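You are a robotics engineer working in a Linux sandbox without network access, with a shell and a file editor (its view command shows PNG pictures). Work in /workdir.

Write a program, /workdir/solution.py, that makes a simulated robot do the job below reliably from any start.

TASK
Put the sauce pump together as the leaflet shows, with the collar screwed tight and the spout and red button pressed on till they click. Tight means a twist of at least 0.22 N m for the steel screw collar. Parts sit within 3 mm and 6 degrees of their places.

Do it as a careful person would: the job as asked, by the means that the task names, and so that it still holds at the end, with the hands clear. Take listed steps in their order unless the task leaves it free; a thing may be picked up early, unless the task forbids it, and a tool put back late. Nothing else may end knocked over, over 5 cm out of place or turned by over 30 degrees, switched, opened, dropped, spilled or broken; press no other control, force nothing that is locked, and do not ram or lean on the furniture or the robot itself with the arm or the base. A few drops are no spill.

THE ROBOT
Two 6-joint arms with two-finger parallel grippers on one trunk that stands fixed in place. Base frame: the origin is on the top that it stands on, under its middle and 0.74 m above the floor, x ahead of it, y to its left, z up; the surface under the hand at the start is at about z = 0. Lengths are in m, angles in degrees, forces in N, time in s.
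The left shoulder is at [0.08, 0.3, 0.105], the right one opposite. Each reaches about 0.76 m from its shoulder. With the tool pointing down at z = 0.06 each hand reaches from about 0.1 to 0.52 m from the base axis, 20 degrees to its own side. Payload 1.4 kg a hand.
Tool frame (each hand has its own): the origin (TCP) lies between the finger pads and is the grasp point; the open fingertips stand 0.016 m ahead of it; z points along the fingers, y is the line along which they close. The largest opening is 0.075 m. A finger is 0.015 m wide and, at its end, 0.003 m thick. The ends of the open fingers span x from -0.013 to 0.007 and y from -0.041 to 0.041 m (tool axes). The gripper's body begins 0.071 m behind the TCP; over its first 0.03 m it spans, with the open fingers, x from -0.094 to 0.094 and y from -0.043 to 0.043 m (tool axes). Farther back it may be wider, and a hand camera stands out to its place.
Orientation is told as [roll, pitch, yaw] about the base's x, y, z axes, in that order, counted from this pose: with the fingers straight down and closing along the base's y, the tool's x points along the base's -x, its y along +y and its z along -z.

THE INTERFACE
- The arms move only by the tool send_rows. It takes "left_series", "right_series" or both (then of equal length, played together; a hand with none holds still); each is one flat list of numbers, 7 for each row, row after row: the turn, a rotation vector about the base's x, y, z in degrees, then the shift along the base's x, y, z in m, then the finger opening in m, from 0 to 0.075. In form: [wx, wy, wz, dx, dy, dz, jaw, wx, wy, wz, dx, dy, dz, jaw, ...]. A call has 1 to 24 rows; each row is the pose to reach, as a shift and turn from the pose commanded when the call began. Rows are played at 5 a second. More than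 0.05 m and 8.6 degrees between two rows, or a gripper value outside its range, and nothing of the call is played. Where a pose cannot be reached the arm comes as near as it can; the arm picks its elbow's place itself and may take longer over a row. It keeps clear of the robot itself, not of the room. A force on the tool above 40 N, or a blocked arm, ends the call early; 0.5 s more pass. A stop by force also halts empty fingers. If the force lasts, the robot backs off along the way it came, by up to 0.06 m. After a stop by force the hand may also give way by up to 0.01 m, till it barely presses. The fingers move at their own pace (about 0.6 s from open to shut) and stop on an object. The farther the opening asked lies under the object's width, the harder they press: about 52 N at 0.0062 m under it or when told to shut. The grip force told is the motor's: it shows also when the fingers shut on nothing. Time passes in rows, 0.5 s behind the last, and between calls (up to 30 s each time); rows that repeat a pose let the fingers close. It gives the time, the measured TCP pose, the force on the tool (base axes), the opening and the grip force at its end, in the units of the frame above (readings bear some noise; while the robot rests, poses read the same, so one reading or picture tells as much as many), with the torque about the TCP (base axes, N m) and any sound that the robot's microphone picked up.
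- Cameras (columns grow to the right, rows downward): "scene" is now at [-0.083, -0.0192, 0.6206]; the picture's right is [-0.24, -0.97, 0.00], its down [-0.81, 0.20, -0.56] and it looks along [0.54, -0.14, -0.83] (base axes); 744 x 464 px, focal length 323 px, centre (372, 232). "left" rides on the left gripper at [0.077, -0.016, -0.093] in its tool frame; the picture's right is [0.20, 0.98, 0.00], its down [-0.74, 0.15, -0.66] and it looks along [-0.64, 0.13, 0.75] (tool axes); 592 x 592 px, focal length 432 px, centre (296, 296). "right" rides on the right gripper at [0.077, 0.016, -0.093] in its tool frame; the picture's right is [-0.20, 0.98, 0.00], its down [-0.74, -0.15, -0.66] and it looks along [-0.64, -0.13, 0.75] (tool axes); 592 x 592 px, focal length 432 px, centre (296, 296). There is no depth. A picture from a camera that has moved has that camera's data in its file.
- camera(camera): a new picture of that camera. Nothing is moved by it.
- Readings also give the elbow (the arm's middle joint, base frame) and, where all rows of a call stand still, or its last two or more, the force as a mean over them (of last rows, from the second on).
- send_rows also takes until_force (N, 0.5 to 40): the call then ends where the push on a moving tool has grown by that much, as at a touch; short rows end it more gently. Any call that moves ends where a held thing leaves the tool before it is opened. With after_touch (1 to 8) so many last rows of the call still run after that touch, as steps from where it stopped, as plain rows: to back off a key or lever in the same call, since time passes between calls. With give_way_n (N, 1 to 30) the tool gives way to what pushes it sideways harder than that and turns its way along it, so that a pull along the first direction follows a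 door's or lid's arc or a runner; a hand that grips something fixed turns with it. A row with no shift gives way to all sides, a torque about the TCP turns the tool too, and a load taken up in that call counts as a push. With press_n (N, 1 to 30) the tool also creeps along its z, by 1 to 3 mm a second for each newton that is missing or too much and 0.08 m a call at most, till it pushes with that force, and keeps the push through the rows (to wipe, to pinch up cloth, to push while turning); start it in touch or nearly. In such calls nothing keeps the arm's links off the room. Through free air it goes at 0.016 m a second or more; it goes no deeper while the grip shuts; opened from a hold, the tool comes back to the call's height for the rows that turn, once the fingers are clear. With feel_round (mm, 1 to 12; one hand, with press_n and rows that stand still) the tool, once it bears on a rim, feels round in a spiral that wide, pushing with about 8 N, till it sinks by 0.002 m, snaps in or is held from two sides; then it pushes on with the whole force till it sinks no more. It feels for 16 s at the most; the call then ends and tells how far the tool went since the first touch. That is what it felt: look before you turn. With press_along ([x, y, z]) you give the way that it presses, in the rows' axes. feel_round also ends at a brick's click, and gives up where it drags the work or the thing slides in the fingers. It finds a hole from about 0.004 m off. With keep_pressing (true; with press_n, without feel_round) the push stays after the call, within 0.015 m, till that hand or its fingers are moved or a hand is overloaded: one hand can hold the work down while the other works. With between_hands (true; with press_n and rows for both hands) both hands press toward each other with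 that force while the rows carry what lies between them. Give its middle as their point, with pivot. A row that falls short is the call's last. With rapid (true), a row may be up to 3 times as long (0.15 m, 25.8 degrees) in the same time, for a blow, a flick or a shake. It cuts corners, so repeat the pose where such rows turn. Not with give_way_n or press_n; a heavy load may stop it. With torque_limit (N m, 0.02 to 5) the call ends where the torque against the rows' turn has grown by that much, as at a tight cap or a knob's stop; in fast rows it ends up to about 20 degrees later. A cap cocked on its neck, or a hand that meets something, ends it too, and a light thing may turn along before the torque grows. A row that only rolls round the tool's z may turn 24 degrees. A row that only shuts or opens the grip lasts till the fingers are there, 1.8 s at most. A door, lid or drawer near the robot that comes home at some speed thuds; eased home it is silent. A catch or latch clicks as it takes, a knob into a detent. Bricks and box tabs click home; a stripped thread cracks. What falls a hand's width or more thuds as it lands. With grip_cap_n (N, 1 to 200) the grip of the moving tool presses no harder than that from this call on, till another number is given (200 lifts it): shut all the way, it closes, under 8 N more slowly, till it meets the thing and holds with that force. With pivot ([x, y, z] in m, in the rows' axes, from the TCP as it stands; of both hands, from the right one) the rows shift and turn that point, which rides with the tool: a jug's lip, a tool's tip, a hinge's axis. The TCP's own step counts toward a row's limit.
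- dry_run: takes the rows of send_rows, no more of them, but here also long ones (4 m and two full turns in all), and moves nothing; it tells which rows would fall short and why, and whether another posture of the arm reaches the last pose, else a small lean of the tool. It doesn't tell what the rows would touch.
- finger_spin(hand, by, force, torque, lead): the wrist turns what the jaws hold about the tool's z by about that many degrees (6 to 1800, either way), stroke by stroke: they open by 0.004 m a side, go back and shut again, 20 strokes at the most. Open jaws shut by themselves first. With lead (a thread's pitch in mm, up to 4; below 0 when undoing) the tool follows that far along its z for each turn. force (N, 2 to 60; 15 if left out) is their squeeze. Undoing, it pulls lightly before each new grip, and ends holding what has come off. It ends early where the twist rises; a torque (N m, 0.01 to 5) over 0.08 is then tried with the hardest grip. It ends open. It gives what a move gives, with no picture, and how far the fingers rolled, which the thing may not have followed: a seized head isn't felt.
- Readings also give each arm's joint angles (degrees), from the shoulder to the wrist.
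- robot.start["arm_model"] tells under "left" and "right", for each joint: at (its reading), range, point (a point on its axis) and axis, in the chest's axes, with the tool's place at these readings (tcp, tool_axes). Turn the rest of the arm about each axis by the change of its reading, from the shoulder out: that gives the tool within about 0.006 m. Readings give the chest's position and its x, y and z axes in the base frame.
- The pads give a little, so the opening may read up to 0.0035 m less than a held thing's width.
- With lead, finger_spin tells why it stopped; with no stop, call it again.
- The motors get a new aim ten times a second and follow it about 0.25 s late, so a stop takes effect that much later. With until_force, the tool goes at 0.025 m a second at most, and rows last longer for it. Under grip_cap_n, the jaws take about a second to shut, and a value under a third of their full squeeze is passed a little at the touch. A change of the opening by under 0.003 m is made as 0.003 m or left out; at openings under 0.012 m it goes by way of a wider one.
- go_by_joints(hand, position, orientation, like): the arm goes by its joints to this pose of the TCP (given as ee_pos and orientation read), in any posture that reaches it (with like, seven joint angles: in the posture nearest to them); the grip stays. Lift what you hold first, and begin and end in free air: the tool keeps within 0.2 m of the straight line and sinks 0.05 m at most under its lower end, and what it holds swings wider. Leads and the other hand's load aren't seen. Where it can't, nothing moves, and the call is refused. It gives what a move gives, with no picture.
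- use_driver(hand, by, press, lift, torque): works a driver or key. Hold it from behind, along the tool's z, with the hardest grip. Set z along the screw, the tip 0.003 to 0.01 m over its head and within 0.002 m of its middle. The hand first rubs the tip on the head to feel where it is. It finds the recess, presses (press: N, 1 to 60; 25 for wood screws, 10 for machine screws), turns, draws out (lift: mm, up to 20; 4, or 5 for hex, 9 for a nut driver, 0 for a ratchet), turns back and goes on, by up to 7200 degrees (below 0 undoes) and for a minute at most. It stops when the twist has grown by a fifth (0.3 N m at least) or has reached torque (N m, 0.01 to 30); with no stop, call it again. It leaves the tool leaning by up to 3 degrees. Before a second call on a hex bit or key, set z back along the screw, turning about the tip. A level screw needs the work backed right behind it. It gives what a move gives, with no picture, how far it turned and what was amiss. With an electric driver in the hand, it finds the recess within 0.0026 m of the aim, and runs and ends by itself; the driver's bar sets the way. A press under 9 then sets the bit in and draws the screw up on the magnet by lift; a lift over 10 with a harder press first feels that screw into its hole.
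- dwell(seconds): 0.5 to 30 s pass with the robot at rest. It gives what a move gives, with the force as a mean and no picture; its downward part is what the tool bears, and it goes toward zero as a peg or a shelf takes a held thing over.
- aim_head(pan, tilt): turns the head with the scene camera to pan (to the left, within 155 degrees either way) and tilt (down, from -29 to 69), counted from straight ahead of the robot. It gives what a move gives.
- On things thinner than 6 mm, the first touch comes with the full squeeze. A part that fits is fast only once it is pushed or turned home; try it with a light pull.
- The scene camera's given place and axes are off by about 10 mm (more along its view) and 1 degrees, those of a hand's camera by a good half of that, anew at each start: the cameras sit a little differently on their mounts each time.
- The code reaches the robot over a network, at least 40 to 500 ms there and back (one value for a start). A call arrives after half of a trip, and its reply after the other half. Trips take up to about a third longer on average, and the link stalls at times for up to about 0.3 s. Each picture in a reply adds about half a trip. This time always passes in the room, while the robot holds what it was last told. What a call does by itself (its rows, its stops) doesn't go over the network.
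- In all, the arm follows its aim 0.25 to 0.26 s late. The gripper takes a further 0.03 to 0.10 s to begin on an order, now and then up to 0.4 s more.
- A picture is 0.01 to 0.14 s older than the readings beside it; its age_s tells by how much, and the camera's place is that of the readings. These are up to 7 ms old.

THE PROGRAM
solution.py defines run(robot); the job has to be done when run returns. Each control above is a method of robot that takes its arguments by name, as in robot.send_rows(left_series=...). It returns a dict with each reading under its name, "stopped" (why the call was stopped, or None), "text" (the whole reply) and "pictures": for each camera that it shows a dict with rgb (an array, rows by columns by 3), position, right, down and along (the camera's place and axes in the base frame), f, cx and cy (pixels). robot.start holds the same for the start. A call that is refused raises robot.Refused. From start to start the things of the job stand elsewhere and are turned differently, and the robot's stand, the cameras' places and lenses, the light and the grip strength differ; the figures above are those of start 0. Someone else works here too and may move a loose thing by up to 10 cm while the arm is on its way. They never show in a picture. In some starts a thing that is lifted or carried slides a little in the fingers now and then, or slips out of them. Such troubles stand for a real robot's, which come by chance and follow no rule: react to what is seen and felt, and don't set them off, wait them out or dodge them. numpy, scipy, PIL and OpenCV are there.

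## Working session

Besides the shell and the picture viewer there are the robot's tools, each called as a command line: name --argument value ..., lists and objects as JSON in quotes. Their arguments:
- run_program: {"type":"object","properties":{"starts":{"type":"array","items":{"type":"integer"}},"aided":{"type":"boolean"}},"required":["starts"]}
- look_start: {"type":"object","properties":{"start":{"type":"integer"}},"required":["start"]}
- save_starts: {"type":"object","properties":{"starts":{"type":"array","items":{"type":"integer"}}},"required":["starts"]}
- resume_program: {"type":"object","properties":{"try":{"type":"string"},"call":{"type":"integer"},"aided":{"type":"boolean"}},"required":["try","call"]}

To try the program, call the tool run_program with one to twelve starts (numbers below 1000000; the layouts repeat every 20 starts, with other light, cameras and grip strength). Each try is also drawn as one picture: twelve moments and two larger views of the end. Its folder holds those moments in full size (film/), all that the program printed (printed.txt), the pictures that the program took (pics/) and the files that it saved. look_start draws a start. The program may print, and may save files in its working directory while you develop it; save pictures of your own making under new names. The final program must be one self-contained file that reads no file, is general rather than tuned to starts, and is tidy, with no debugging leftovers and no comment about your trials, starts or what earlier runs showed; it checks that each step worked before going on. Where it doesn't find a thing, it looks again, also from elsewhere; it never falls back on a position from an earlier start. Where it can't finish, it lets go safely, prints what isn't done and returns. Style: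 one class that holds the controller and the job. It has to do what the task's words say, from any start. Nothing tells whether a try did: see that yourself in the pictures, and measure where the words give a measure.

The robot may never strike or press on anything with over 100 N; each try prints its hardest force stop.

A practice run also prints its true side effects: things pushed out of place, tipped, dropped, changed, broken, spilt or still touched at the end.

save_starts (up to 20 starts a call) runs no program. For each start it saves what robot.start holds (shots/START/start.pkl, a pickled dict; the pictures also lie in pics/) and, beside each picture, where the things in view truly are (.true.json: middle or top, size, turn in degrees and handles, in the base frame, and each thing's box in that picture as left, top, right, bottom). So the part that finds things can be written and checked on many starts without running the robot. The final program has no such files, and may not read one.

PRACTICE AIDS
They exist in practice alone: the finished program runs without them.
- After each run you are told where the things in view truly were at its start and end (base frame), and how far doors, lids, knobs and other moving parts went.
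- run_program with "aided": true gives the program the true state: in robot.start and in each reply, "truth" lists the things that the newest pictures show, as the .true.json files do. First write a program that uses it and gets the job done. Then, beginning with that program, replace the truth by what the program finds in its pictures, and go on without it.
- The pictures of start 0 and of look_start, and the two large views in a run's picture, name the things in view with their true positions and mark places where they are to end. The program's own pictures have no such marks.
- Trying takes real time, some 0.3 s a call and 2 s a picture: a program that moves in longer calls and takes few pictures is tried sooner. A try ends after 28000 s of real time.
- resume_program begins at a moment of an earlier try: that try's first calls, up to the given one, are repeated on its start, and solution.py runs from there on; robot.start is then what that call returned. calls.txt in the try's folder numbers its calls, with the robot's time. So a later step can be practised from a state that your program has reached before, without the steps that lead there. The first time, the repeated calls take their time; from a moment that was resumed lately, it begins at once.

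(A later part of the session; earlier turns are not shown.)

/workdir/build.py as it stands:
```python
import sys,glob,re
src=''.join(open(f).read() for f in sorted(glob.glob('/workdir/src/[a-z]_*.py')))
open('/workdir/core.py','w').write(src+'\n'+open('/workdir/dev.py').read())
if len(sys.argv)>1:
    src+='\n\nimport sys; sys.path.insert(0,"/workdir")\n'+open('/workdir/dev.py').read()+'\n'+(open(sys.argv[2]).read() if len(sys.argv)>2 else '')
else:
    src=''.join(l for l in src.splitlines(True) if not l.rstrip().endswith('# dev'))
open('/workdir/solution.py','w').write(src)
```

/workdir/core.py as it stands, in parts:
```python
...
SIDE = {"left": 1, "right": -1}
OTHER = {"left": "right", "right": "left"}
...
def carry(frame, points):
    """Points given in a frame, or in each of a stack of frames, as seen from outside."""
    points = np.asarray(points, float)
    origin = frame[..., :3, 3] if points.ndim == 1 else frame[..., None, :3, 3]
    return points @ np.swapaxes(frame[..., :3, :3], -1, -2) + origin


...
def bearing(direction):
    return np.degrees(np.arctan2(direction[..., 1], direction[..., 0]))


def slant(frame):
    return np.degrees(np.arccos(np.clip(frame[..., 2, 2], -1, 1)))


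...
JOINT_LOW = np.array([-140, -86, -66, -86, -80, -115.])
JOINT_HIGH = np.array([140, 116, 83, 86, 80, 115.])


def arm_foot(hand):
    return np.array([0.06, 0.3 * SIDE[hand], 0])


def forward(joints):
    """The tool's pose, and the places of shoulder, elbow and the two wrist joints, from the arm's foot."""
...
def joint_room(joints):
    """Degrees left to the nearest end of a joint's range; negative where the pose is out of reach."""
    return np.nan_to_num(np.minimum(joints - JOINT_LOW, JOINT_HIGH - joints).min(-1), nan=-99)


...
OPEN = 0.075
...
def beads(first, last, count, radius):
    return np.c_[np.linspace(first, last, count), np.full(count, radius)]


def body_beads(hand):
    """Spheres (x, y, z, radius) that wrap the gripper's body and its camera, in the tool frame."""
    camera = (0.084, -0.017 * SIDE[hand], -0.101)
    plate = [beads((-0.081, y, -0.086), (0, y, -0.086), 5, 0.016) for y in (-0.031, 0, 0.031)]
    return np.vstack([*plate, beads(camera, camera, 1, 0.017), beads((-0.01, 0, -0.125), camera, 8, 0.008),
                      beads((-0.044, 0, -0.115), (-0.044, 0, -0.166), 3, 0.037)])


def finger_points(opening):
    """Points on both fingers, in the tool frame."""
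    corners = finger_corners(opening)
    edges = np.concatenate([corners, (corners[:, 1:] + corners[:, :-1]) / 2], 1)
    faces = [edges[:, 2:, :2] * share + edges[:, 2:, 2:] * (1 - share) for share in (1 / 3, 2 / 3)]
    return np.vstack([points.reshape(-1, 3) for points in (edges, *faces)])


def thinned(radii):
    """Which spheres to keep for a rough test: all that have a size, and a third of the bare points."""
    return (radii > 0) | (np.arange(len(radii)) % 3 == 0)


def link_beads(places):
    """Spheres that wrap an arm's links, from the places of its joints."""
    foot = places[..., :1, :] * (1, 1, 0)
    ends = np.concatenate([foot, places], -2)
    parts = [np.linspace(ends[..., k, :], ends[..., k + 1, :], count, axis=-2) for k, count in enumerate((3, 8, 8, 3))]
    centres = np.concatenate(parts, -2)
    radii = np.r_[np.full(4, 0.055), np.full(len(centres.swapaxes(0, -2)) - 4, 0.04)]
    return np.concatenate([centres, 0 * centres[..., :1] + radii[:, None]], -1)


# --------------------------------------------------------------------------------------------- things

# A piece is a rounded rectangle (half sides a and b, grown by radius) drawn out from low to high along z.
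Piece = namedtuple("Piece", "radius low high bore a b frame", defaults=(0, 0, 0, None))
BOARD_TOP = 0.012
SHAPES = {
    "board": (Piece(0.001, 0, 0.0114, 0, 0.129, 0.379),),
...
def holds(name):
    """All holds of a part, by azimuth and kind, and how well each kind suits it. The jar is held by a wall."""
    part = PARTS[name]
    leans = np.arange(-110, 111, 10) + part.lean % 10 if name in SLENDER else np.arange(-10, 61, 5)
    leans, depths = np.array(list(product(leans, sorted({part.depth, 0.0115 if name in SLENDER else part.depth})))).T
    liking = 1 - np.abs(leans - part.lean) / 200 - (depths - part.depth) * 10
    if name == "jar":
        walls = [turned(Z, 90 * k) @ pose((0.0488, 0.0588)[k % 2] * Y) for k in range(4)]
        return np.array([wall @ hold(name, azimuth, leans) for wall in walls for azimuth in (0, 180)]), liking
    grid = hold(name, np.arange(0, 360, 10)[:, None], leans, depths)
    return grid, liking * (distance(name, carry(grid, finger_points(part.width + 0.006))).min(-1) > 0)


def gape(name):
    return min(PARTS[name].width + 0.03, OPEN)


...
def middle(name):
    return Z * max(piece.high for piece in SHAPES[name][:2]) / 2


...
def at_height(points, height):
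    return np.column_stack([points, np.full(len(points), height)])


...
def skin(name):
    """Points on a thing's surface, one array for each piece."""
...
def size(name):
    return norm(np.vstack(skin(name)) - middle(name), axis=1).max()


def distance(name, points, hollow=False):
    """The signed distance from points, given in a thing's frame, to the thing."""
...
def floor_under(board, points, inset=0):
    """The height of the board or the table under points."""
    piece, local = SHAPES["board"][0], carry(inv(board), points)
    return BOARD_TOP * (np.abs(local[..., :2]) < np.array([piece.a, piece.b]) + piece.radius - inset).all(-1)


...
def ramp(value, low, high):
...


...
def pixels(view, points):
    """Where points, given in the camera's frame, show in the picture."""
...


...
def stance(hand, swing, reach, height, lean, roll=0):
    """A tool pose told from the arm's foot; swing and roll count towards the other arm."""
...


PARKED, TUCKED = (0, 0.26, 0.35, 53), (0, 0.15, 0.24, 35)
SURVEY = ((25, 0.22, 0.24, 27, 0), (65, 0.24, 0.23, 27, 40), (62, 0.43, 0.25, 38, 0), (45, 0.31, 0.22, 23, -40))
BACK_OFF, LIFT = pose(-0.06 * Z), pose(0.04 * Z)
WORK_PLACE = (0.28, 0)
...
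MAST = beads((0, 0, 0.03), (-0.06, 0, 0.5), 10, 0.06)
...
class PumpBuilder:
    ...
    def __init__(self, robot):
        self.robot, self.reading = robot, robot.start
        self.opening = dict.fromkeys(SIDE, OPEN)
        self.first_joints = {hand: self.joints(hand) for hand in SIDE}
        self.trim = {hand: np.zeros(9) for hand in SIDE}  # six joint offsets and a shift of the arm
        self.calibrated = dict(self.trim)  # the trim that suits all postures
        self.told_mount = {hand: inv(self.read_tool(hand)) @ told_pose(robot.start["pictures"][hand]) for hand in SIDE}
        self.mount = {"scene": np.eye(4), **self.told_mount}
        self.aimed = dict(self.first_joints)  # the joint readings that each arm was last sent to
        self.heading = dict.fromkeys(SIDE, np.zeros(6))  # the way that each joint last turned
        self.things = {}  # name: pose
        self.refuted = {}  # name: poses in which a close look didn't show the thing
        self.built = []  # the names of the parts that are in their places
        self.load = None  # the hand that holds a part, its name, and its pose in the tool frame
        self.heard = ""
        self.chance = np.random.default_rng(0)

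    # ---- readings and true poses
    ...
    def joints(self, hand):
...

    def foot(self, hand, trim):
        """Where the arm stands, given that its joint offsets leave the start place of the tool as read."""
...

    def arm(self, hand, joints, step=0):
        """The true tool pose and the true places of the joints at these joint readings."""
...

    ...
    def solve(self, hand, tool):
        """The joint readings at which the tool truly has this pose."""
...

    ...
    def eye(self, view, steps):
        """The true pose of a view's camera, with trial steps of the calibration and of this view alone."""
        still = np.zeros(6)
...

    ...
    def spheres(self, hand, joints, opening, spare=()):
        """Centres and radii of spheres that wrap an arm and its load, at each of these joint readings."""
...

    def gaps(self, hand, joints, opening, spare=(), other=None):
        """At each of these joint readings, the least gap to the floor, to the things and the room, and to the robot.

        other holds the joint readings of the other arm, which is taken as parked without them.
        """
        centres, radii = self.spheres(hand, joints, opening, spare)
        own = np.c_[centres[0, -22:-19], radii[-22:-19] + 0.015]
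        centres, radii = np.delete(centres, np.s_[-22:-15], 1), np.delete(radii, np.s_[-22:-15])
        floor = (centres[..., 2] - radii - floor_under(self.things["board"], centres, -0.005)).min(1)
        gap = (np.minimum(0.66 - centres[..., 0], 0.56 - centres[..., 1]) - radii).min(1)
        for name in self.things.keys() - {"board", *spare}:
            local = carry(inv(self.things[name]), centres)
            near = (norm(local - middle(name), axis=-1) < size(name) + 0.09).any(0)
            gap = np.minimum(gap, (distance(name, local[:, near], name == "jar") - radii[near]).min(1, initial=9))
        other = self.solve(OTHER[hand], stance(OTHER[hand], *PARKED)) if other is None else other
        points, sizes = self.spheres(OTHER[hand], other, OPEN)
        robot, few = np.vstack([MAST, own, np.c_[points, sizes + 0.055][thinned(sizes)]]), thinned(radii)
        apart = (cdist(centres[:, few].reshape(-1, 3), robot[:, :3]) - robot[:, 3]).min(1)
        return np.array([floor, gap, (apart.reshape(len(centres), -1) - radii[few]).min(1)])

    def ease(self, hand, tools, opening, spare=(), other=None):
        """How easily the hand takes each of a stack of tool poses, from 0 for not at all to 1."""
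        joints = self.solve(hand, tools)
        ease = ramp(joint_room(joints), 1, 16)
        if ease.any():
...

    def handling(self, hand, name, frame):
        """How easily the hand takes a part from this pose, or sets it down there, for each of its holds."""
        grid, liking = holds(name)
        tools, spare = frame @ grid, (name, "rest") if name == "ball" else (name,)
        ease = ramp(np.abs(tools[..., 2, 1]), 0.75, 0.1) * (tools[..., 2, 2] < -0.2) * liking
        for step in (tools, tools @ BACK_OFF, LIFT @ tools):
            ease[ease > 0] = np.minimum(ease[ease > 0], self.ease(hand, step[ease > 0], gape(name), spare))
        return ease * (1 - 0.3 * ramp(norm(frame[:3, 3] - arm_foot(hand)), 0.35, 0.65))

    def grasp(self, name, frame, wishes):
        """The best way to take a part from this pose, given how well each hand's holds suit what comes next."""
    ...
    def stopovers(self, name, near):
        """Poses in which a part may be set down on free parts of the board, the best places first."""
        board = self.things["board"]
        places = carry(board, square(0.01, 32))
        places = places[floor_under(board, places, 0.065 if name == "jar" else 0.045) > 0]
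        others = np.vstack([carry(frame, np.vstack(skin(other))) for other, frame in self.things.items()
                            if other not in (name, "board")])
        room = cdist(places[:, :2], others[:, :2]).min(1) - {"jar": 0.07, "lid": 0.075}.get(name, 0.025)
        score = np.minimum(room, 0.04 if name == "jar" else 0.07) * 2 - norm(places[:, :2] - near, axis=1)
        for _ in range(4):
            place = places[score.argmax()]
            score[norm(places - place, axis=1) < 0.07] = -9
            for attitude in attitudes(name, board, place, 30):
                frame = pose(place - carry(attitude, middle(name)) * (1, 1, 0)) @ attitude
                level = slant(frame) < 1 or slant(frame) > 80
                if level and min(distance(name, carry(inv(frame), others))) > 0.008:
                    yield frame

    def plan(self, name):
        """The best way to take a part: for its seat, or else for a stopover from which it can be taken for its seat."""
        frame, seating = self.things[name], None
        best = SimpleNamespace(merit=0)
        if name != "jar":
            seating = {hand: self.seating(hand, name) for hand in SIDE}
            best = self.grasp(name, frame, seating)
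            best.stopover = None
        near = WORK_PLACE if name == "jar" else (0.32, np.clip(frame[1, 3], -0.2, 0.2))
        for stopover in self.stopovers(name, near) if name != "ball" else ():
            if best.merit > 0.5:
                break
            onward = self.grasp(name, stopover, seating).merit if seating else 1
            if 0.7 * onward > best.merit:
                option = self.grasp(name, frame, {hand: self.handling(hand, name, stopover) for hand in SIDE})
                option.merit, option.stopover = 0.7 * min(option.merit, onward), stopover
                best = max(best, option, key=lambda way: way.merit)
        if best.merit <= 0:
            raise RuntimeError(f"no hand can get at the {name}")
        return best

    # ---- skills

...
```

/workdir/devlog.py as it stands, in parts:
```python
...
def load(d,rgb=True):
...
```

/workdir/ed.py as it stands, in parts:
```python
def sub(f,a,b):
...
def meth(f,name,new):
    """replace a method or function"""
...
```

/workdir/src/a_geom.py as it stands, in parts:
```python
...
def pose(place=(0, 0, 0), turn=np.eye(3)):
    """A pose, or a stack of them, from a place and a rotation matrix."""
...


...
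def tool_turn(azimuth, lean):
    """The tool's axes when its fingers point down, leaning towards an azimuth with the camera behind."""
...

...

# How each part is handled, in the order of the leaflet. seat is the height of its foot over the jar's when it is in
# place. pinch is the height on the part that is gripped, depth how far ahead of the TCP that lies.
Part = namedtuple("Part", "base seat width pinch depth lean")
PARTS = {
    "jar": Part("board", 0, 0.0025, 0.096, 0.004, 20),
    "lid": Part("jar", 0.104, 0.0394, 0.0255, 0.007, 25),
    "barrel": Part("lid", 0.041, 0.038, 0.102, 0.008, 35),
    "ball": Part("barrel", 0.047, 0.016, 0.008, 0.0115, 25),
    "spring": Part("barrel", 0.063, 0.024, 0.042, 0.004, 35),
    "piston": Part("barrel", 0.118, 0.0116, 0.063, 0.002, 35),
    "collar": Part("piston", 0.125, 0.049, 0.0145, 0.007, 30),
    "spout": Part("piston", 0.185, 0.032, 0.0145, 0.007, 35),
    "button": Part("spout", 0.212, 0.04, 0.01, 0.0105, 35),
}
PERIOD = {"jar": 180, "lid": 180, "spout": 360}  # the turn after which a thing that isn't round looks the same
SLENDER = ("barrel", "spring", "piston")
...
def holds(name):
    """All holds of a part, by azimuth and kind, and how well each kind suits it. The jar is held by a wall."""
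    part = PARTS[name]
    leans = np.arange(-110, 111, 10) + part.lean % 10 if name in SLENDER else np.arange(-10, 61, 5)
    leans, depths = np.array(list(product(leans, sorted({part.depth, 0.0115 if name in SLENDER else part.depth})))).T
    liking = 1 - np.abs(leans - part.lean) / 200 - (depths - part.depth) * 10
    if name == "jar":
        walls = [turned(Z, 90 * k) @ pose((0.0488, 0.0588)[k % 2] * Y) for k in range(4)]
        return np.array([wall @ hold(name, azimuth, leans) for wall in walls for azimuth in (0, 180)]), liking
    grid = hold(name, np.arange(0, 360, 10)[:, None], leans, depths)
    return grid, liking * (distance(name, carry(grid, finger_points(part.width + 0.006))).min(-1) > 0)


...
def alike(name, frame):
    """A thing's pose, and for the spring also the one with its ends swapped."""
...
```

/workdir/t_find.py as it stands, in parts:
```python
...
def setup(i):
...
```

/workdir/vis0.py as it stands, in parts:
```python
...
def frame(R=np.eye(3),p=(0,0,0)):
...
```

View /workdir/start0/pics/000_scene.png

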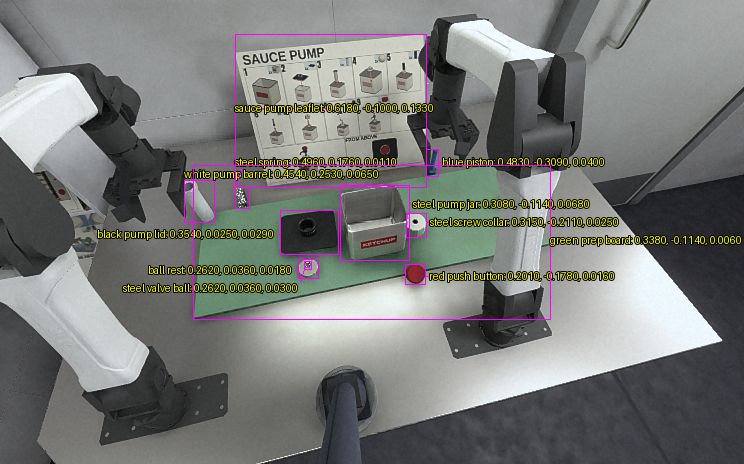

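```bash
cd /workdir; cat devlog.py rp.py t_find.py dv.sh sh.py; ls v | head -80; ls runs
```

```text
import pickle, numpy as np
class Logged:
    """dev only: records every call and reply"""
    def __init__(s, robot):
        s._r=robot; s.start=robot.start; s.Refused=robot.Refused; s._f=open('log.pkl','wb'); s.n=0; s.truth=robot.start.get('truth')
        s._put('start',{},robot.start)
    def _put(s,name,kw,r):
        d={k:v for k,v in r.items() if k!='pictures'}
        d['pictures']={c:{k:v for k,v in p.items() if k!='rgb'} for c,p in r.get('pictures',{}).items()}
        pickle.dump((s.n,name,kw,d),s._f); s._f.flush()
    def __getattr__(s,name):
        def call(**kw):
            s.n+=1
            r=getattr(s._r,name)(**kw); s._put(name,kw,r); s.truth=r.get('truth',s.truth); return r
        return call
def load(d,rgb=True):
    import glob,cv2,re
    out=[]; f=open(d+'/log.pkl','rb')
    while True:
        try: out.append(pickle.load(f))
        except EOFError: break
    if rgb:
        fs={}
        for p in sorted(glob.glob(d+'/pics/*.png'),key=lambda p:int(p.split('/')[-1].split('_')[0])): fs.setdefault(p[:-4].split('_')[-1],[]).append(p)
        for n,name,kw,r in out:
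            for c,p in r['pictures'].items():
                if fs.get(c): p['file']=fs[c].pop(0)
    return out
def rgb(p):
    import cv2
    return dict(p,rgb=cv2.imread(p['file'])[:,:,::-1].copy())
from core import *; import core; from devlog import load, rgb; import pickle, glob
from mont import mont
draw=core._draw
class Fake:
    def __init__(s,L): s.L={n:r for n,nm,kw,r in L}; s.start=L[0][3]; s.n=0
    def camera(s,camera): return {'pictures':{camera:rgb(s.L[s.n]['pictures'][camera])}}
def rundir(k): return sorted(glob.glob(f'/workdir/runs/*_start{k}'))[-1] if isinstance(k,int) else '/workdir/runs/'+k
def restore(k,tag):
    d=rundir(k); f=glob.glob(f'{d}/st_{tag}.pkl') if isinstance(tag,str) else glob.glob(f'{d}/d_{tag:03d}_*.pkl')
    st=pickle.load(open(f[0],'rb')); b=PumpBuilder.__new__(PumpBuilder); b.__dict__.update(st if isinstance(st,dict) else st[0]); b.robot=Fake(load(d)); return b
def view(b,n):
    L=b.robot.L; b.reading=next(L[k] for k in range(n,-1,-1) if 'left_ee_pos' in L.get(k,{})); b.robot.n=n
    return b.look(next(iter(L[n]['pictures'])))
def cams(b): return [(n,next(iter(r['pictures']))) for n,r in b.robot.L.items() if r['pictures'] and n]
def true(b,n): 
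    L=b.robot.L; return {t['name'].split()[-1]:t for k in range(n+1) for t in L.get(k,{}).get('truth') or []}
from viz import *; from data import *; from mont import mont; import time,sys,pickle
np.set_printoptions(suppress=True,precision=1,linewidth=150)
from multiprocessing import Pool
cv2.setNumThreads(1)
def setup(i):
    L,pics,th=survey(i); r=Replay(L); b=PumpBuilder(r); V=r.views(b)
    b.things,b.trim,b.mount,pl=pickle.load(open(f'v/cal{i}.pkl','rb'))
    for w,p in zip(V,pl): w.play=p; b.cover(w)
    return b,V[:1]+V[2:5]+V[6:9],th
def one(i):
    b,V,th=setup(i); t=time.time()
    B=b.things['board']; tb=pose((*th['board']['centre'][:2],0),spin(Z,th['board']['yaw']+90)); W=tb@inv(B)
    o=[f"{i}"]
    for n in ('lid','jar','button','piston','spout','barrel','collar','rest','spring'):
        f=b.find(n,V)
        if not f: o.append(f'{n}:NONE{b.note}'); continue
        if n=='jar': o.append(f'({b.read_label(V):.2f})')
        F=W@b.things[n]; e=norm(carry(F,middle(n))-true_mid(th[n]))*1000; de=slant(F)-th[n]['tilt']
        dy=wrapped(bearing(F[:3,0])-th[n]['yaw'],180 if n=='lid' else 360) if n in('jar','lid','spout') else 0
        o.append(f"{n[:3]} {b.note[1]:.2f}"+(f" **e{e:.0f} t{de:.0f} y{dy:.0f}" if e>4 or abs(de)>4 or abs(dy)>3 else ''))
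    cv2.imwrite(f'v/f{i}.png',draw(b,V[0],cover=True)[200:770,120:1440]); mont([draw(b,w,sc=1) for w in V[1:]],f'v/c{i}.png',3)
    pickle.dump(b.things,open(f'v/things{i}.pkl','wb'))
    return ' '.join(o)+f' {time.time()-t:.0f}s'
if __name__=='__main__':
    with Pool(2) as p:
        for s in p.imap(one,list(map(int,sys.argv[1:])) or range(20)): print(s,flush=True)
d=$(ls -d /workdir/runs/*_start${1}| tail -1); grep -v '   settle' $d/dev.txt | sed -n "/${2:-MARK survey}/,\$p" | cut -c1-${3:-230} | sed 's/  */ /g'; echo $d
import sys,glob,cv2,numpy as np
from mont import mont
d=sorted(glob.glob(f'/workdir/runs/*_start{sys.argv[1]}'))[-1] if sys.argv[1].isdigit() else '/workdir/runs/'+sys.argv[1]
ims=[]
for a in sys.argv[4:]:
    n,*k=a.split('.'); im=cv2.imread(glob.glob(f'{d}/d_{int(n):03d}_*.jpg')[0])
    P=[im[:,i:i+592] for i in range(0,im.shape[1],592)]
    ims+=[P[int(j)] for j in k[0]] if k else P
mont(ims,'/workdir/v/m.png',int(sys.argv[2]),float(sys.argv[3]),crop=(0,0,592,460))
c0.png
c1.png
c10.png
c11.png
c12.png
c13.png
c14.png
c15.png
c16.png
c17.png
c18.png
c19.png
c2.png
c3.png
c4.png
c5.png
c6.png
c7.png
c8.png
c9.png
cal0.pkl
cal1.pkl
cal10.pkl
cal11.pkl
cal12.pkl
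cal13.pkl
cal14.pkl
cal15.pkl
cal16.pkl
cal17.pkl
cal18.pkl
cal19.pkl
cal2.pkl
cal3.pkl
cal4.pkl
cal5.pkl
cal6.pkl
cal7.pkl
cal8.pkl
cal9.pkl
dry.pkl
f0.png
f1.png
f10.png
f11.png
f12.png
f13.png
f14.png
f15.png
f16.png
f17.png
f18.png
f19.png
f2.png
f3.png
f4.png
f5.png
f6.png
f7.png
f8.png
f9.png
fix14.pkl
leaf.png
m.png
m1.png
sc0.png
sc12.png
sc16.png
sc4.png
sc8.png
things0.pkl
things1.pkl
things10.pkl
things11.pkl
things12.pkl
things13.pkl
things14.pkl
things15.pkl
things16.pkl
things17.pkl
002_start10
003_start10
003_start14
003_start18
004_start6
005_start20
005_start21
005_start22
005_start23
005_start24
005_start25
005_start27
005_start28
005_start29
005_start30
006_start31
006_start32
006_start33
006_start34
006_start35
006_start36
006_start37
006_start38
006_start39
007_start10
008_start10
009_start14
009_start2
010_start10
011_start10
012_start14
013_start14
014_start14
015_start14
016_start14
017_start14
018_start14
019_start14
020_start14
021_start14
022_start10
022_start12
023_start14
024_start14
025_start14
026_start14
```

```bash
cd /workdir && cat t_x.py | head -60; cat data.py viz.py tr.py; python3 - <<'E'
import pickle
d=pickle.load(open('/workdir/v/dry.pkl','rb'))
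print(type(d), len(d)); print(d[0] if isinstance(d,list) else [getattr(x,'shape',None) for x in d])
E
```

```text
from core import *
S=pickle.load(open('v/dry.pkl','rb')); h='right'
T=np.array([pose(-arm_foot(h))@stance(h,s[0],s[4],s[1],s[2],s[3]) for s in S]); q=inverse(T); ok=~np.isnan(q).any(1); S,T,q=S[ok],T[ok],q[ok]
own=link_beads(forward(q)[1])[:,:11,:3]
R=np.vstack([at_height(finger_points(0.062),0),body_beads(h)]); R=R[thinned(R[:,3])]
C=carry(T,R[:,:3]); D=norm(C[:,:,None]-own[:,None],axis=-1)-R[:,3,None]
def gap(p): return (D-np.r_[p[0],p[1],p[2],p[2],[p[3]]*7]).min((1,2))
r=least_squares(lambda p:gap(p)*1000,[0.04,0.045,0.046,0.032],loss='soft_l1'); print(r.x*1000); g=gap(r.x)*1000; print(np.percentile(g,[0,5,25,50,75,95,100]))
for i in np.argsort(-g)[:10]: print((S[i]*(1,1000,1,1,1000)).round(),g[i].round(1))
print()
for i in np.argsort(g)[:5]: print((S[i]*(1,1000,1,1,1000)).round(),g[i].round(1))
import glob, numpy as np
from devlog import load, rgb
DIRS={int(d.split('start')[1])%20:d for d in sorted(glob.glob('/workdir/runs/00[456]_start*'))}
def survey(i):
    L=load(DIRS[i]); pics=[(c,p,r) for n,nm,kw,r in L[1:] for c,p in r['pictures'].items()]
    th={}
    for n,nm,kw,r in L:
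        for t in r.get('truth') or []: th[t['name'].split()[-1]]=t
    return L,pics,th
from core import *
import core
from devlog import rgb
def draw(b,view,names=None,sc=2,steps=None,cover=False):
    im=view.rgb[:,:,::-1].astype(np.uint8).copy()
    if cover: im[view.cover<5]=im[view.cover<5]//2+np.uint8([60,0,0])
    im=cv2.resize(im,None,fx=sc,fy=sc,interpolation=cv2.INTER_CUBIC); seen=b.seen(view,steps)
    for n in names or seen:
        for u in traced(view,seen,n)[1]: cv2.circle(im,tuple(np.round(((u+.5)*sc-.5)*16).astype(int)),int(16*.45*max(1,sc/2)),(255,0,255),-1,cv2.LINE_AA,4)
    return im
class Replay:
    """feeds logged pictures to a builder"""
    def __init__(s,L): s.L=L; s.start=dict(L[0][3]); s.pics=[]; last=s.start
    def views(s,b):
        out=[]
        for n,nm,kw,r in s.L[1:]:
            if 'left_ee_pos' in r: b.reading=r
            for c,p in r['pictures'].items():
                s.cur={'pictures':{c:rgb(p)}}; out.append(b.look(c))
        return out
    def camera(s,camera): return s.cur
def true_mid(t):
    n=t['name'].split()[-1]; c=np.array(t['centre'],float)
    if n=='spout': c=c+spin(Z,t['yaw'])@[0,.031,0]
    return c
import json
def truth(i):
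    th={}
    for c in ['scene','left','right']:
        for t in json.load(open(f'/workdir/shots/{i}/pics/000_{c}.true.json'))['things']:
            th.setdefault(t['name'].split()[-1],t)
    return th
<class 'numpy.ndarray'> 160
[(5,), (5,), (5,), (5,), (5,), (5,), (5,), (5,), (5,), (5,), (5,), (5,), (5,), (5,), (5,), (5,), (5,), (5,), (5,), (5,), (5,), (5,), (5,), (5,), (5,), (5,), (5,), (5,), (5,), (5,), (5,), (5,), (5,), (5,), (5,), (5,), (5,), (5,), (5,), (5,), (5,), (5,), (5,), (5,), (5,), (5,), (5,), (5,), (5,), (5,), (5,), (5,), (5,), (5,), (5,), (5,), (5,), (5,), (5,), (5,), (5,), (5,), (5,), (5,), (5,), (5,), (5,), (5,), (5,), (5,), (5,), (5,), (5,), (5,), (5,), (5,), (5,), (5,), (5,), (5,), (5,), (5,), (5,), (5,), (5,), (5,), (5,), (5,), (5,), (5,), (5,), (5,), (5,), (5,), (5,), (5,), (5,), (5,), (5,), (5,), (5,), (5,), (5,), (5,), (5,), (5,), (5,), (5,), (5,), (5,), (5,), (5,), (5,), (5,), (5,), (5,), (5,), (5,), (5,), (5,), (5,), (5,), (5,), (5,), (5,), (5,), (5,), (5,), (5,), (5,), (5,), (5,), (5,), (5,), (5,), (5,), (5,), (5,), (5,), (5,), (5,), (5,), (5,), (5,), (5,), (5,), (5,), (5,), (5,), (5,), (5,), (5,), (5,), (5,), (5,), (5,), (5,), (5,), (5,), (5,)]
```

```bash
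cd /workdir && export OMP_NUM_THREADS=1 OPENBLAS_NUM_THREADS=1 && python3 - <<'E'
from ed import *
meth('a','link_beads','''
def link_beads(places):
    """Spheres that wrap an arm's foot, upper arm, forearm and wrist, from the places of its joints."""
    ends = np.concatenate([places[..., :1, :] * (1, 1, 0), places], -2)
    parts = [np.linspace(ends[..., k, :], ends[..., k + 1, :], count, axis=-2) for k, count in enumerate((3, 8, 8, 3))]
    centres = np.concatenate(parts, -2)
    return np.concatenate([centres, 0 * centres[..., :1] + LINK_RADII[:, None]], -1)


def own_gap(spheres, joints):
    """The least gap from spheres that ride on a tool to its arm's foot and upper arm, at each of these joint angles."""
    tools, places = forward(joints)
    own = carry(inv(tools), link_beads(places)[:, :11, :3])
    gaps = cdist(own.reshape(-1, 3), spheres[:, :3]) - spheres[:, 3]
    return (gaps.min(1).reshape(len(own), -1) - LINK_RADII[:11]).min(1)
''')
sub('a','''def arm_foot(hand):''','''def arm_foot(hand):''')
sub('a','''JOINT_HIGH = np.array([140, 116, 83, 86, 80, 115.])
''','''JOINT_HIGH = np.array([140, 116, 83, 86, 80, 115.])
LINK_RADII = np.repeat([0.04, 0.048, 0.053, 0.034, 0.04], [1, 1, 2, 7, 11])
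''')
meth('e','spheres','''
    def hand_beads(self, hand, opening, spare=()):
        """Spheres that wrap a hand and its load, in the tool frame."""
        points = [finger_points(opening)]
        if self.load and self.load.hand == hand and self.load.name not in spare:
            points.append(carry(self.load.grip, np.vstack(skin(self.load.name))))
        return np.vstack([at_height(np.vstack(points), 0), body_beads(hand)])

    def arm_beads(self, hand, joints, rigid):
        """Centres and radii of the spheres that wrap an arm beyond its shoulder, at each of these joint readings."""
        tools, places = self.arm(hand, joints)
        centres = np.concatenate([carry(tools, rigid[:, :3]), link_beads(places)[..., 7:, :3]], -2)
        return centres, np.r_[rigid[:, 3], LINK_RADII[7:]]
''')
meth('e','gaps','''
    def gaps(self, hand, joints, opening, spare=(), other=None):
        """At each of these joint readings, the least gap to the floor, to the things and the room, and to the robot.

        other holds the joint readings of the other arm, which is taken as parked without them.
        """
        rigid = self.hand_beads(hand, opening, spare)
        centres, radii = self.arm_beads(hand, joints, rigid)
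        floor = (centres[..., 2] - radii - floor_under(self.things["board"], centres, -0.005)).min(1)
        gap = (np.minimum(0.66 - centres[..., 0], 0.56 - centres[..., 1]) - radii).min(1)
        for name in self.things.keys() - {"board", *spare}:
            local = carry(inv(self.things[name]), centres)
            near = (norm(local - middle(name), axis=-1) < size(name) + 0.09).any(0)
            gap = np.minimum(gap, (distance(name, local[:, near], name == "jar") - radii[near]).min(1, initial=9))
        idle, few = OTHER[hand], thinned(radii)
        other = self.solve(idle, stance(idle, *PARKED)) if other is None else other
        points, sizes = self.arm_beads(idle, other, self.hand_beads(idle, OPEN))
        trunk = beads(arm_foot(idle), arm_foot(idle) + 0.2 * Z, 5, 0.11)
        robot = np.vstack([MAST, trunk, np.c_[points, sizes + 0.055][thinned(sizes)]])
        apart = (cdist(centres[:, few].reshape(-1, 3), robot[:, :3]) - robot[:, 3]).min(1)
        apart = (apart.reshape(len(centres), -1) - radii[few]).min(1)
        own = [own_gap(rigid[thinned(rigid[:, 3])], angles) for angles in (joints, joints + self.trim[hand][:6])]
        return np.array([floor, gap, np.min([apart, *own], 0)])
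''')
sub('a','np.arange(-10, 61, 5)','np.arange(-25, 61, 5)')
E
python3 build.py && time python3 t_plan.py 1 3 7 17
```

```text
1 jar r60/25[25 -9] lid l92/30 bar l95/45 bal l97/30 spr l98/35 pis r89/35 col r41/15[ 26 -24] > r96/35 spo r52/10[ 33 -23] > r92/35 but r99/35 10s
3 jar r66/20[25 -3] lid l96/25 bar r82/35 bal l97/30 spr l99/35 pis r95/45 col r100/30 spout NONE but r95/35 22s
7 jar r63/40[22 -9] lid l95/25 bar l94/45 bal l97/30 spr l38/105[29 14]L > l62/95 pis r30/85 col r95/40 spout NONE button NONE 56s
17 jar l59/35[23 -1] lid l98/25 bar l45/105[26 19]L > l67/85 bal l98/25 spr l98/35 pis r91/45 col r97/35 spo r51/0[ 32 -20] > r92/35 but r67/60 19s
real	1m7.521s
user	1m44.536s
sys	0m3.239s
```

```bash
cd /workdir && export OMP_NUM_THREADS=1 OPENBLAS_NUM_THREADS=1 && cat > t_y.py <<'E'
from t_find import *
for i,n in ((3,'spout'),(7,'spout'),(7,'button')):
    b,V,th=setup(i); b.things=pickle.load(open(f'v/things{i}.pkl','rb')); b.calibrated=dict(b.trim)
    F=b.things[n]; print(i,n,F[:3,3]*1000,'yaw',bearing(F[:3,0]),'slant',slant(F),'foot',b.foot('right',b.trim['right'])*1000,b.trim['right'][:6], th[n]['centre'],th[n]['yaw'],th[n]['tilt'])
    for h in SIDE:
        grid,liking=holds(n); tools=F@grid
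        for nm,T in (('at',tools),('back',tools@BACK_OFF),('lift',LIFT@tools)):
            q=b.solve(h,T); ok=joint_room(q)>1
            if not ok.any(): print(h,nm,'no reach'); continue
            g=b.gaps(h,q[ok],gape(n),(n,)); m=np.minimum(g[1],g[2])+np.minimum(g[0],0)*3; k=m.argmax(); idx=np.argwhere(ok)[k]
            print(h,nm,ok.sum(),'best',g[:,k]*1000,'az',idx[0]*10,'lean',180-slant(grid[tuple(idx)]),q[ok][k])
E
python3 t_y.py; python3 -c "
import cv2,numpy as np
a=cv2.imread('v/f3.png');b=cv2.imread('v/f7.png');cv2.imwrite('v/m.png',np.vstack([a,b]))"
```

```text
3 spout [ 159.3 -321.4   12. ] yaw 105.82182012365612 slant 8.537736462515939e-07 foot [  74.  -302.3   -1.6] [-0.2  0.2 -0.   3.5  1.9 -0.3] [0.189, -0.309, 0.029] 106.0 0
left at 42 best [  2.6  10.1 -49.2] az 130 lean 49.99999999994657 [-71.9  69.5 -62.6  50.6 -37.3  38.7]
left back 48 best [ 8.8 27.6 -0.8] az 120 lean 59.999999999933834 [-63.9  64.3 -55.5  54.5 -54.7  53.4]
left lift 34 best [ 18.8  19.  -41.9] az 130 lean 59.999999999933834 [-70.   57.4 -41.8  32.7 -44.6  33.8]
right at 339 best [ 4.6 93.7  6. ] az 210 lean 24.99999999997459 [-30.3  -2.2  48.2  64.8   3.9  12.8]
right back 247 best [ 58.9 185.9  24. ] az 220 lean 24.99999999997459 [-25.7  -1.4  33.7  78.8   1.6   7.9]
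right lift 317 best [ 44.9 171.8   6.6] az 220 lean 9.999999999989967 [-22.3 -21.8  46.   71.9   0.1  11.9]
7 spout [ 137.6 -383.3    0. ] yaw 170.81232139149012 slant 0.0 foot [  41.2 -296.7    2.7] [ 0.5 -0.1 -0.2 -4.2 -1.8 -2.4] [0.144, -0.35, 0.017] 172.0 0
left at 12 best [ -9.4  -4.  -77.8] az 90 lean 54.99999999994033 [-79.2  67.4 -50.8  21.  -18.1  10.2]
left back 27 best [ 13.1  31.4 -50.5] az 70 lean 54.99999999994033 [-72.4  63.9 -53.6  36.  -38.5  29.6]
left lift 10 best [  6.8   6.3 -66.6] az 80 lean 59.999999999933834 [-76.8  65.8 -53.6  23.  -29.4  16. ]
right at 369 best [ 0.  26.2 14. ] az 190 lean 24.99999999997459 [-22.5   7.   43.2  67.5  -7.6 -18.5]
right back 307 best [46.9 79.2 49.3] az 120 lean 24.99999999997459 [-56.5   8.2  27.8  82.8   7.3  14.4]
right lift 369 best [32.6 63.8 29.5] az 130 lean 24.99999999997459 [-50.4   5.3  34.6  79.2   5.7  10.8]
7 button [ 153.4 -214.4    8.9] yaw -0.27748485613380985 slant 26.233551072637894 foot [  41.2 -296.7    2.7] [ 0.5 -0.1 -0.2 -4.2 -1.8 -2.4] [0.152, -0.214, 0.016] 140.0 30
left at 240 best [  0.9 -13.6  -7.9] az 210 lean 59.999999999933834 [-71.8  41.3 -15.2  44.9 -37.1  78. ]
left back 169 best [35.2 -0.9 30.3] az 210 lean 59.999999999933834 [-67.4  36.6 -18.2  55.6 -38.5  83. ]
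left lift 180 best [36.7 -9.8  5.7] az 230 lean 59.999999999933834 [-73.7  26.5   5.2  19.4 -29.7  56.2]
right at 332 best [0.1 3.8 7.4] az 0 lean 19.999999999979764 [ 32.3 -24.2  55.8  58.2  -2.5  35.7]
right back 242 best [63.8 13.5 14.8] az 0 lean 24.99999999997459 [ 30.  -22.5  41.5  74.9   0.3  33.6]
right lift 326 best [39.7  6.7 14. ] az 0 lean 24.99999999997459 [ 29.4 -21.8  45.6  70.    0.3  33. ]
```

View /workdir/v/m.png

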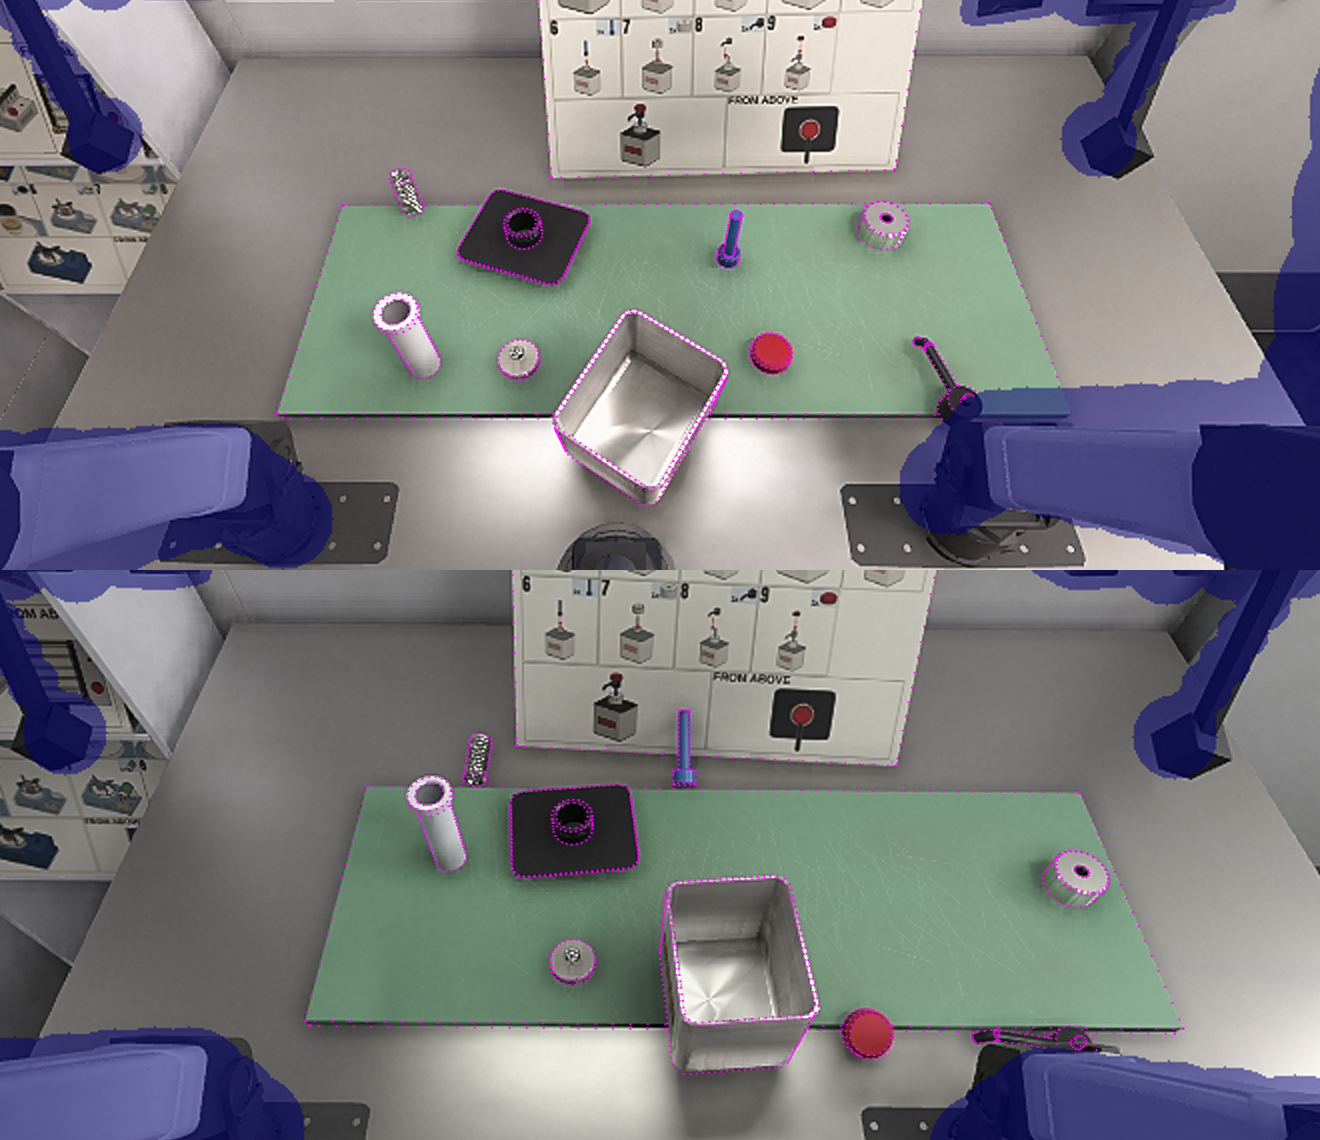

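```bash
cd /workdir && export OMP_NUM_THREADS=1 OPENBLAS_NUM_THREADS=1 && python3 - <<'E'
from ed import *
import re
s=open('src/a_geom.py').read()
a=s.index('# How each part is handled'); b=s.index('PERIOD = ')
s=s[:a]+'''# How each part is handled, in the order of the leaflet. seat is the height of its foot over the jar's when it is in
# place. pinch is the height on the part that is gripped, depths tell how far ahead of the TCP that may lie.
Part = namedtuple("Part", "base seat width pinch depths lean")
PARTS = {
    "jar": Part("board", 0, 0.0025, 0.096, (0.004,), 20),
    "lid": Part("jar", 0.104, 0.0394, 0.0255, (0.007,), 25),
    "barrel": Part("lid", 0.041, 0.038, 0.102, (0.008, 0.0115), 35),
    "ball": Part("barrel", 0.047, 0.016, 0.008, (0.0115,), 25),
    "spring": Part("barrel", 0.063, 0.024, 0.042, (0.004, 0.0115), 35),
    "piston": Part("barrel", 0.118, 0.0116, 0.063, (0.002, 0.0115), 35),
    "collar": Part("piston", 0.125, 0.049, 0.0145, (0.007, 0.011, 0.015), 30),
    "spout": Part("piston", 0.185, 0.032, 0.0145, (0.007, 0.011, 0.015), 35),
    "button": Part("spout", 0.212, 0.04, 0.01, (0.0105, 0.013), 35),
}
'''+s[b:]
open('src/a_geom.py','w').write(s)
meth('a','hold','''
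def hold(name, azimuth, lean, depth):
    """The tool's pose in the frame of a part that it grips."""
    return pose(Z * PARTS[name].pinch, tool_turn(azimuth, lean)) @ pose(-np.multiply.outer(depth, Z))
''')
sub('a','''    leans, depths = np.array(list(product(leans, sorted({part.depth, 0.0115 if name in SLENDER else part.depth})))).T
    liking = 1 - np.abs(leans - part.lean) / 200 - (depths - part.depth) * 10
''','''    leans, depths = np.array(list(product(leans, part.depths))).T
    liking = 1 - np.abs(leans - part.lean) / 200 - (depths - part.depths[0]) * 15
''')
sub('a','hold(name, azimuth, leans) for','hold(name, azimuth, leans, depths) for')
sub('c','pose(0.04 * Z)','pose(0.025 * Z)')
meth('e','handling','''
    def handling(self, hand, name, frame, wish):
        """How easily the hand takes a part from this pose, or sets it down there, for each hold that is wished for."""
        tools, spare = frame @ holds(name)[0], (name, "rest") if name == "ball" else (name,)
        ease = np.minimum(wish, ramp(np.abs(tools[..., 2, 1]), 0.75, 0.1) * (tools[..., 2, 2] < -0.2))
        for step in (tools, tools @ BACK_OFF, LIFT @ tools):
            ease[ease > 0] = np.minimum(ease[ease > 0], self.ease(hand, step[ease > 0], gape(name), spare))
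        return ease * (1 - 0.3 * ramp(norm(frame[:3, 3] - arm_foot(hand)), 0.35, 0.65))
''')
meth('e','grasp','''
    def grasps(self, name, frame, wishes):
        """The ways to take a part from this pose: hand, pose and the merit of each hold, given each hand's wishes."""
        return [(hand, start, self.handling(hand, name, start, wishes[hand])) for hand, start in product(SIDE, alike(name, frame))]

    def best_grasp(self, name, grasps, worth=1, stopover=None):
        """The best hold among these ways to take a part. After failures, chance has a say in it."""
        hand, start, merits = max(grasps, key=lambda grasp: grasp[2].max())
        luck = 1 - min(0.15 * self.failures, 0.6) * self.chance.random(merits.shape)
        best = np.unravel_index((merits * luck).argmax(), merits.shape)
        return SimpleNamespace(merit=merits[best] * worth, hand=hand, start=start, hold=holds(name)[0][best], stopover=stopover)
''')
meth('e','plan','''
    def plan(self, name):
        """The best way to take a part: for its seat, or else for a stopover from which it can be taken for its seat."""
        frame, best = self.things[name], SimpleNamespace(merit=0)
        if name != "jar":
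            seating = {hand: self.seating(hand, name) for hand in SIDE}
            best = self.best_grasp(name, self.grasps(name, frame, seating))
        if best.merit < 0.5 and name != "ball":
            taking = self.grasps(name, frame, dict.fromkeys(SIDE, holds(name)[1]))
            limit = min(0.5, 0.69 * self.best_grasp(name, taking).merit)
            for stopover in self.stopovers(name, WORK_PLACE if name == "jar" else (0.32, np.clip(frame[1, 3], -0.2, 0.2))):
                if best.merit >= limit:
                    break
                there = [(hand, start, self.handling(hand, name, stopover, merits)) for hand, start, merits in taking]
                option = self.best_grasp(name, there, 0.7, stopover)
                if option.merit > best.merit and name != "jar":
                    option.merit = min(option.merit, self.best_grasp(name, self.grasps(name, stopover, seating), 0.7).merit)
                best = max(best, option, key=lambda way: way.merit)
        if best.merit <= 0:
            raise RuntimeError(f"no hand can get at the {name}")
        return best
''')
sub('e','''        score = np.minimum(room, 0.04 if name == "jar" else 0.07) * 2 - norm''','''        score = np.minimum(room, 0.07) * 2 - norm''')
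sub('c','''        self.heard = ""
''','''        self.heard = ""
        self.failures = 0  # at the present part
''')
E
python3 build.py && time python3 t_plan.py 3 7 1 17
```

```text
3 jar r66/20[25 -3] lid l96/25 bar r83/35 bal l97/30 spr l99/35 pis r95/45 col r100/30 spout NONE but r95/35 5s
7 jar r63/40[ 22 -10] lid l94/25 bar l95/45 bal l97/30 spr l36/105[29 14]L > l63/85 pis r30/85 col r95/40 spo r42/0[ 28 -26] > r80/50 button NONE 6s
1 jar r61/25[ 24 -11] lid l92/30 bar l94/45 bal r98/25 spr l98/35 pis r90/35 col r43/10[ 26 -25] > r94/35 spo r52/10[ 33 -25] > r91/35 but r96/40 7s
17 jar l51/35[23 -2] lid l98/25 bar l45/105[26 19]L > l70/85 bal l98/25 spr l98/35 pis r90/35 col r97/35 spo r51/0[ 32 -20] > r92/35 but r73/60 5s
real	0m13.350s
user	0m23.313s
sys	0m1.950s
```

```bash
cd /workdir && export OMP_NUM_THREADS=1 OPENBLAS_NUM_THREADS=1 && cat > t_y.py <<'E'
from t_find import *
for i,n in ((3,'spout'),(7,'button')):
    b,V,th=setup(i); b.things=pickle.load(open(f'v/things{i}.pkl','rb')); b.calibrated=dict(b.trim)
    if i==7: b.things['jar']=pose((.27,-.03,.012))
    F=b.things[n]; h='right'
    grid,liking=holds(n); tools=F@grid; G=[]
    for nm,T in (('at',tools),('back',tools@BACK_OFF),('lift',LIFT@tools)):
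        q=b.solve(h,T); ok=joint_room(q)>1; g=np.full((4,)+ok.shape,-1.); g[:3,ok]=b.gaps(h,q[ok],gape(n),(n,)); g[3]=joint_room(q)/1000; G.append(g)
    G=np.array(G); m=np.minimum(G[:,1:].min((0,1)),np.where(G[0,0]>0,1,G[0,0]))
    for k in np.argsort(-m.ravel())[:6]:
        idx=np.unravel_index(k,m.shape); print(i,idx,round(180-slant(grid[idx])),liking[idx].round(2),(G[:,:,idx[0],idx[1]]*1000).ravel(), tools[idx][2,1].round(2))
E
python3 t_y.py
```

```text
3 (22, 1) 25 0.0 [  8.2  82.3   6.2  20.   62.6 188.6  25.2   6.3  33.2  94.4   5.8  13.4] 0.0
3 (22, 2) 25 0.0 [ 11.8  82.8   8.8  19.   66.2 191.4  26.5   5.5  36.8  95.8   7.5  12.5] 0.0
3 (22, 0) 25 0.0 [  4.6  81.9   3.   21.   58.9 185.9  24.    7.2  29.6  93.1   4.4  14.3] 0.0
3 (22, 5) 20 0.0 [ 12.1  89.1   2.8  20.4  68.5 190.3  23.6   6.7  37.1 103.6   7.4  13.8] 0.0
3 (21, 2) 25 0.0 [ 11.8  95.2   6.   19.3  66.2 207.4  24.6   5.6  36.8 106.6   1.9  12.7] 0.0
3 (21, 5) 20 0.0 [ 12.1  99.8   5.8  20.5  68.5 205.3  19.2   6.8  37.1 112.9   1.8  13.8] 0.0
7 (1, 2) 20 0.72 [ 4.1 53.4 13.9 27.1 67.6 63.  16.2 11.4 29.1 54.7 18.5 20.4] -0.09
7 (1, 3) 20 0.69 [ 6.6 53.9 14.4 26.4 70.1 64.1 16.4 10.8 31.6 54.7 18.3 19.8] -0.09
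7 (0, 1) 25 0.66 [ 2.2 54.3 12.9 25.8 66.3 76.3 15.2 10.5 27.2 61.9 13.1 19.1] -0.02
7 (1, 0) 25 0.7 [ 3.7 53.3 17.8 25.5 63.5 56.3 24.1 10.3 28.7 53.3 23.  18.9] -0.09
7 (1, 1) 25 0.66 [ 6.2 53.1 18.6 24.8 66.  57.2 23.9  9.7 31.2 53.1 23.  18.2] -0.09
7 (2, 0) 25 0.7 [ 6.  41.2 10.7 24.6 65.1 39.9 31.7  9.4 31.  41.2 19.6 17.9] -0.17
```

```bash
cd /workdir && export OMP_NUM_THREADS=1 OPENBLAS_NUM_THREADS=1 && cat > t_y.py <<'E'
from t_find import *
ims=[]
for i in (3,7,1,17):
    b,V,th=setup(i); v=V[0]; back=inv(b.eye(v,{})); im=cv2.resize(v.rgb[:,:,::-1].astype(np.uint8),None,fx=2,fy=2,interpolation=cv2.INTER_CUBIC)
    for h in SIDE:
        for c,col in ((arm_foot(h),(0,255,0)),(b.foot(h,b.trim[h]),(255,0,255))):
            P=np.array([[x,y,0.003] for x in (-.036,.036) for y in (-.1,.1)])+c
            for u in pixels(v,carry(back,P)): cv2.circle(im,tuple(((u+.5)*2-.5).round().astype(int)),3,col,-1)
        print(i,h,b.foot(h,b.trim[h])*1000)
    ims.append(im[620:900,150:1350])
cv2.imwrite('v/m.png',np.vstack(ims))
E
python3 t_y.py
```

```text
3 left [ 44.9 299.4   5.1]
3 right [  74.  -302.3   -1.6]
7 left [ 55.6 298.   -0.4]
7 right [  41.2 -296.7    2.7]
1 left [ 60.  303.9   1.1]
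1 right [  72.  -303.5   -2.1]
17 left [ 58.8 299.   -0.4]
17 right [  53.1 -300.1    1.1]
```

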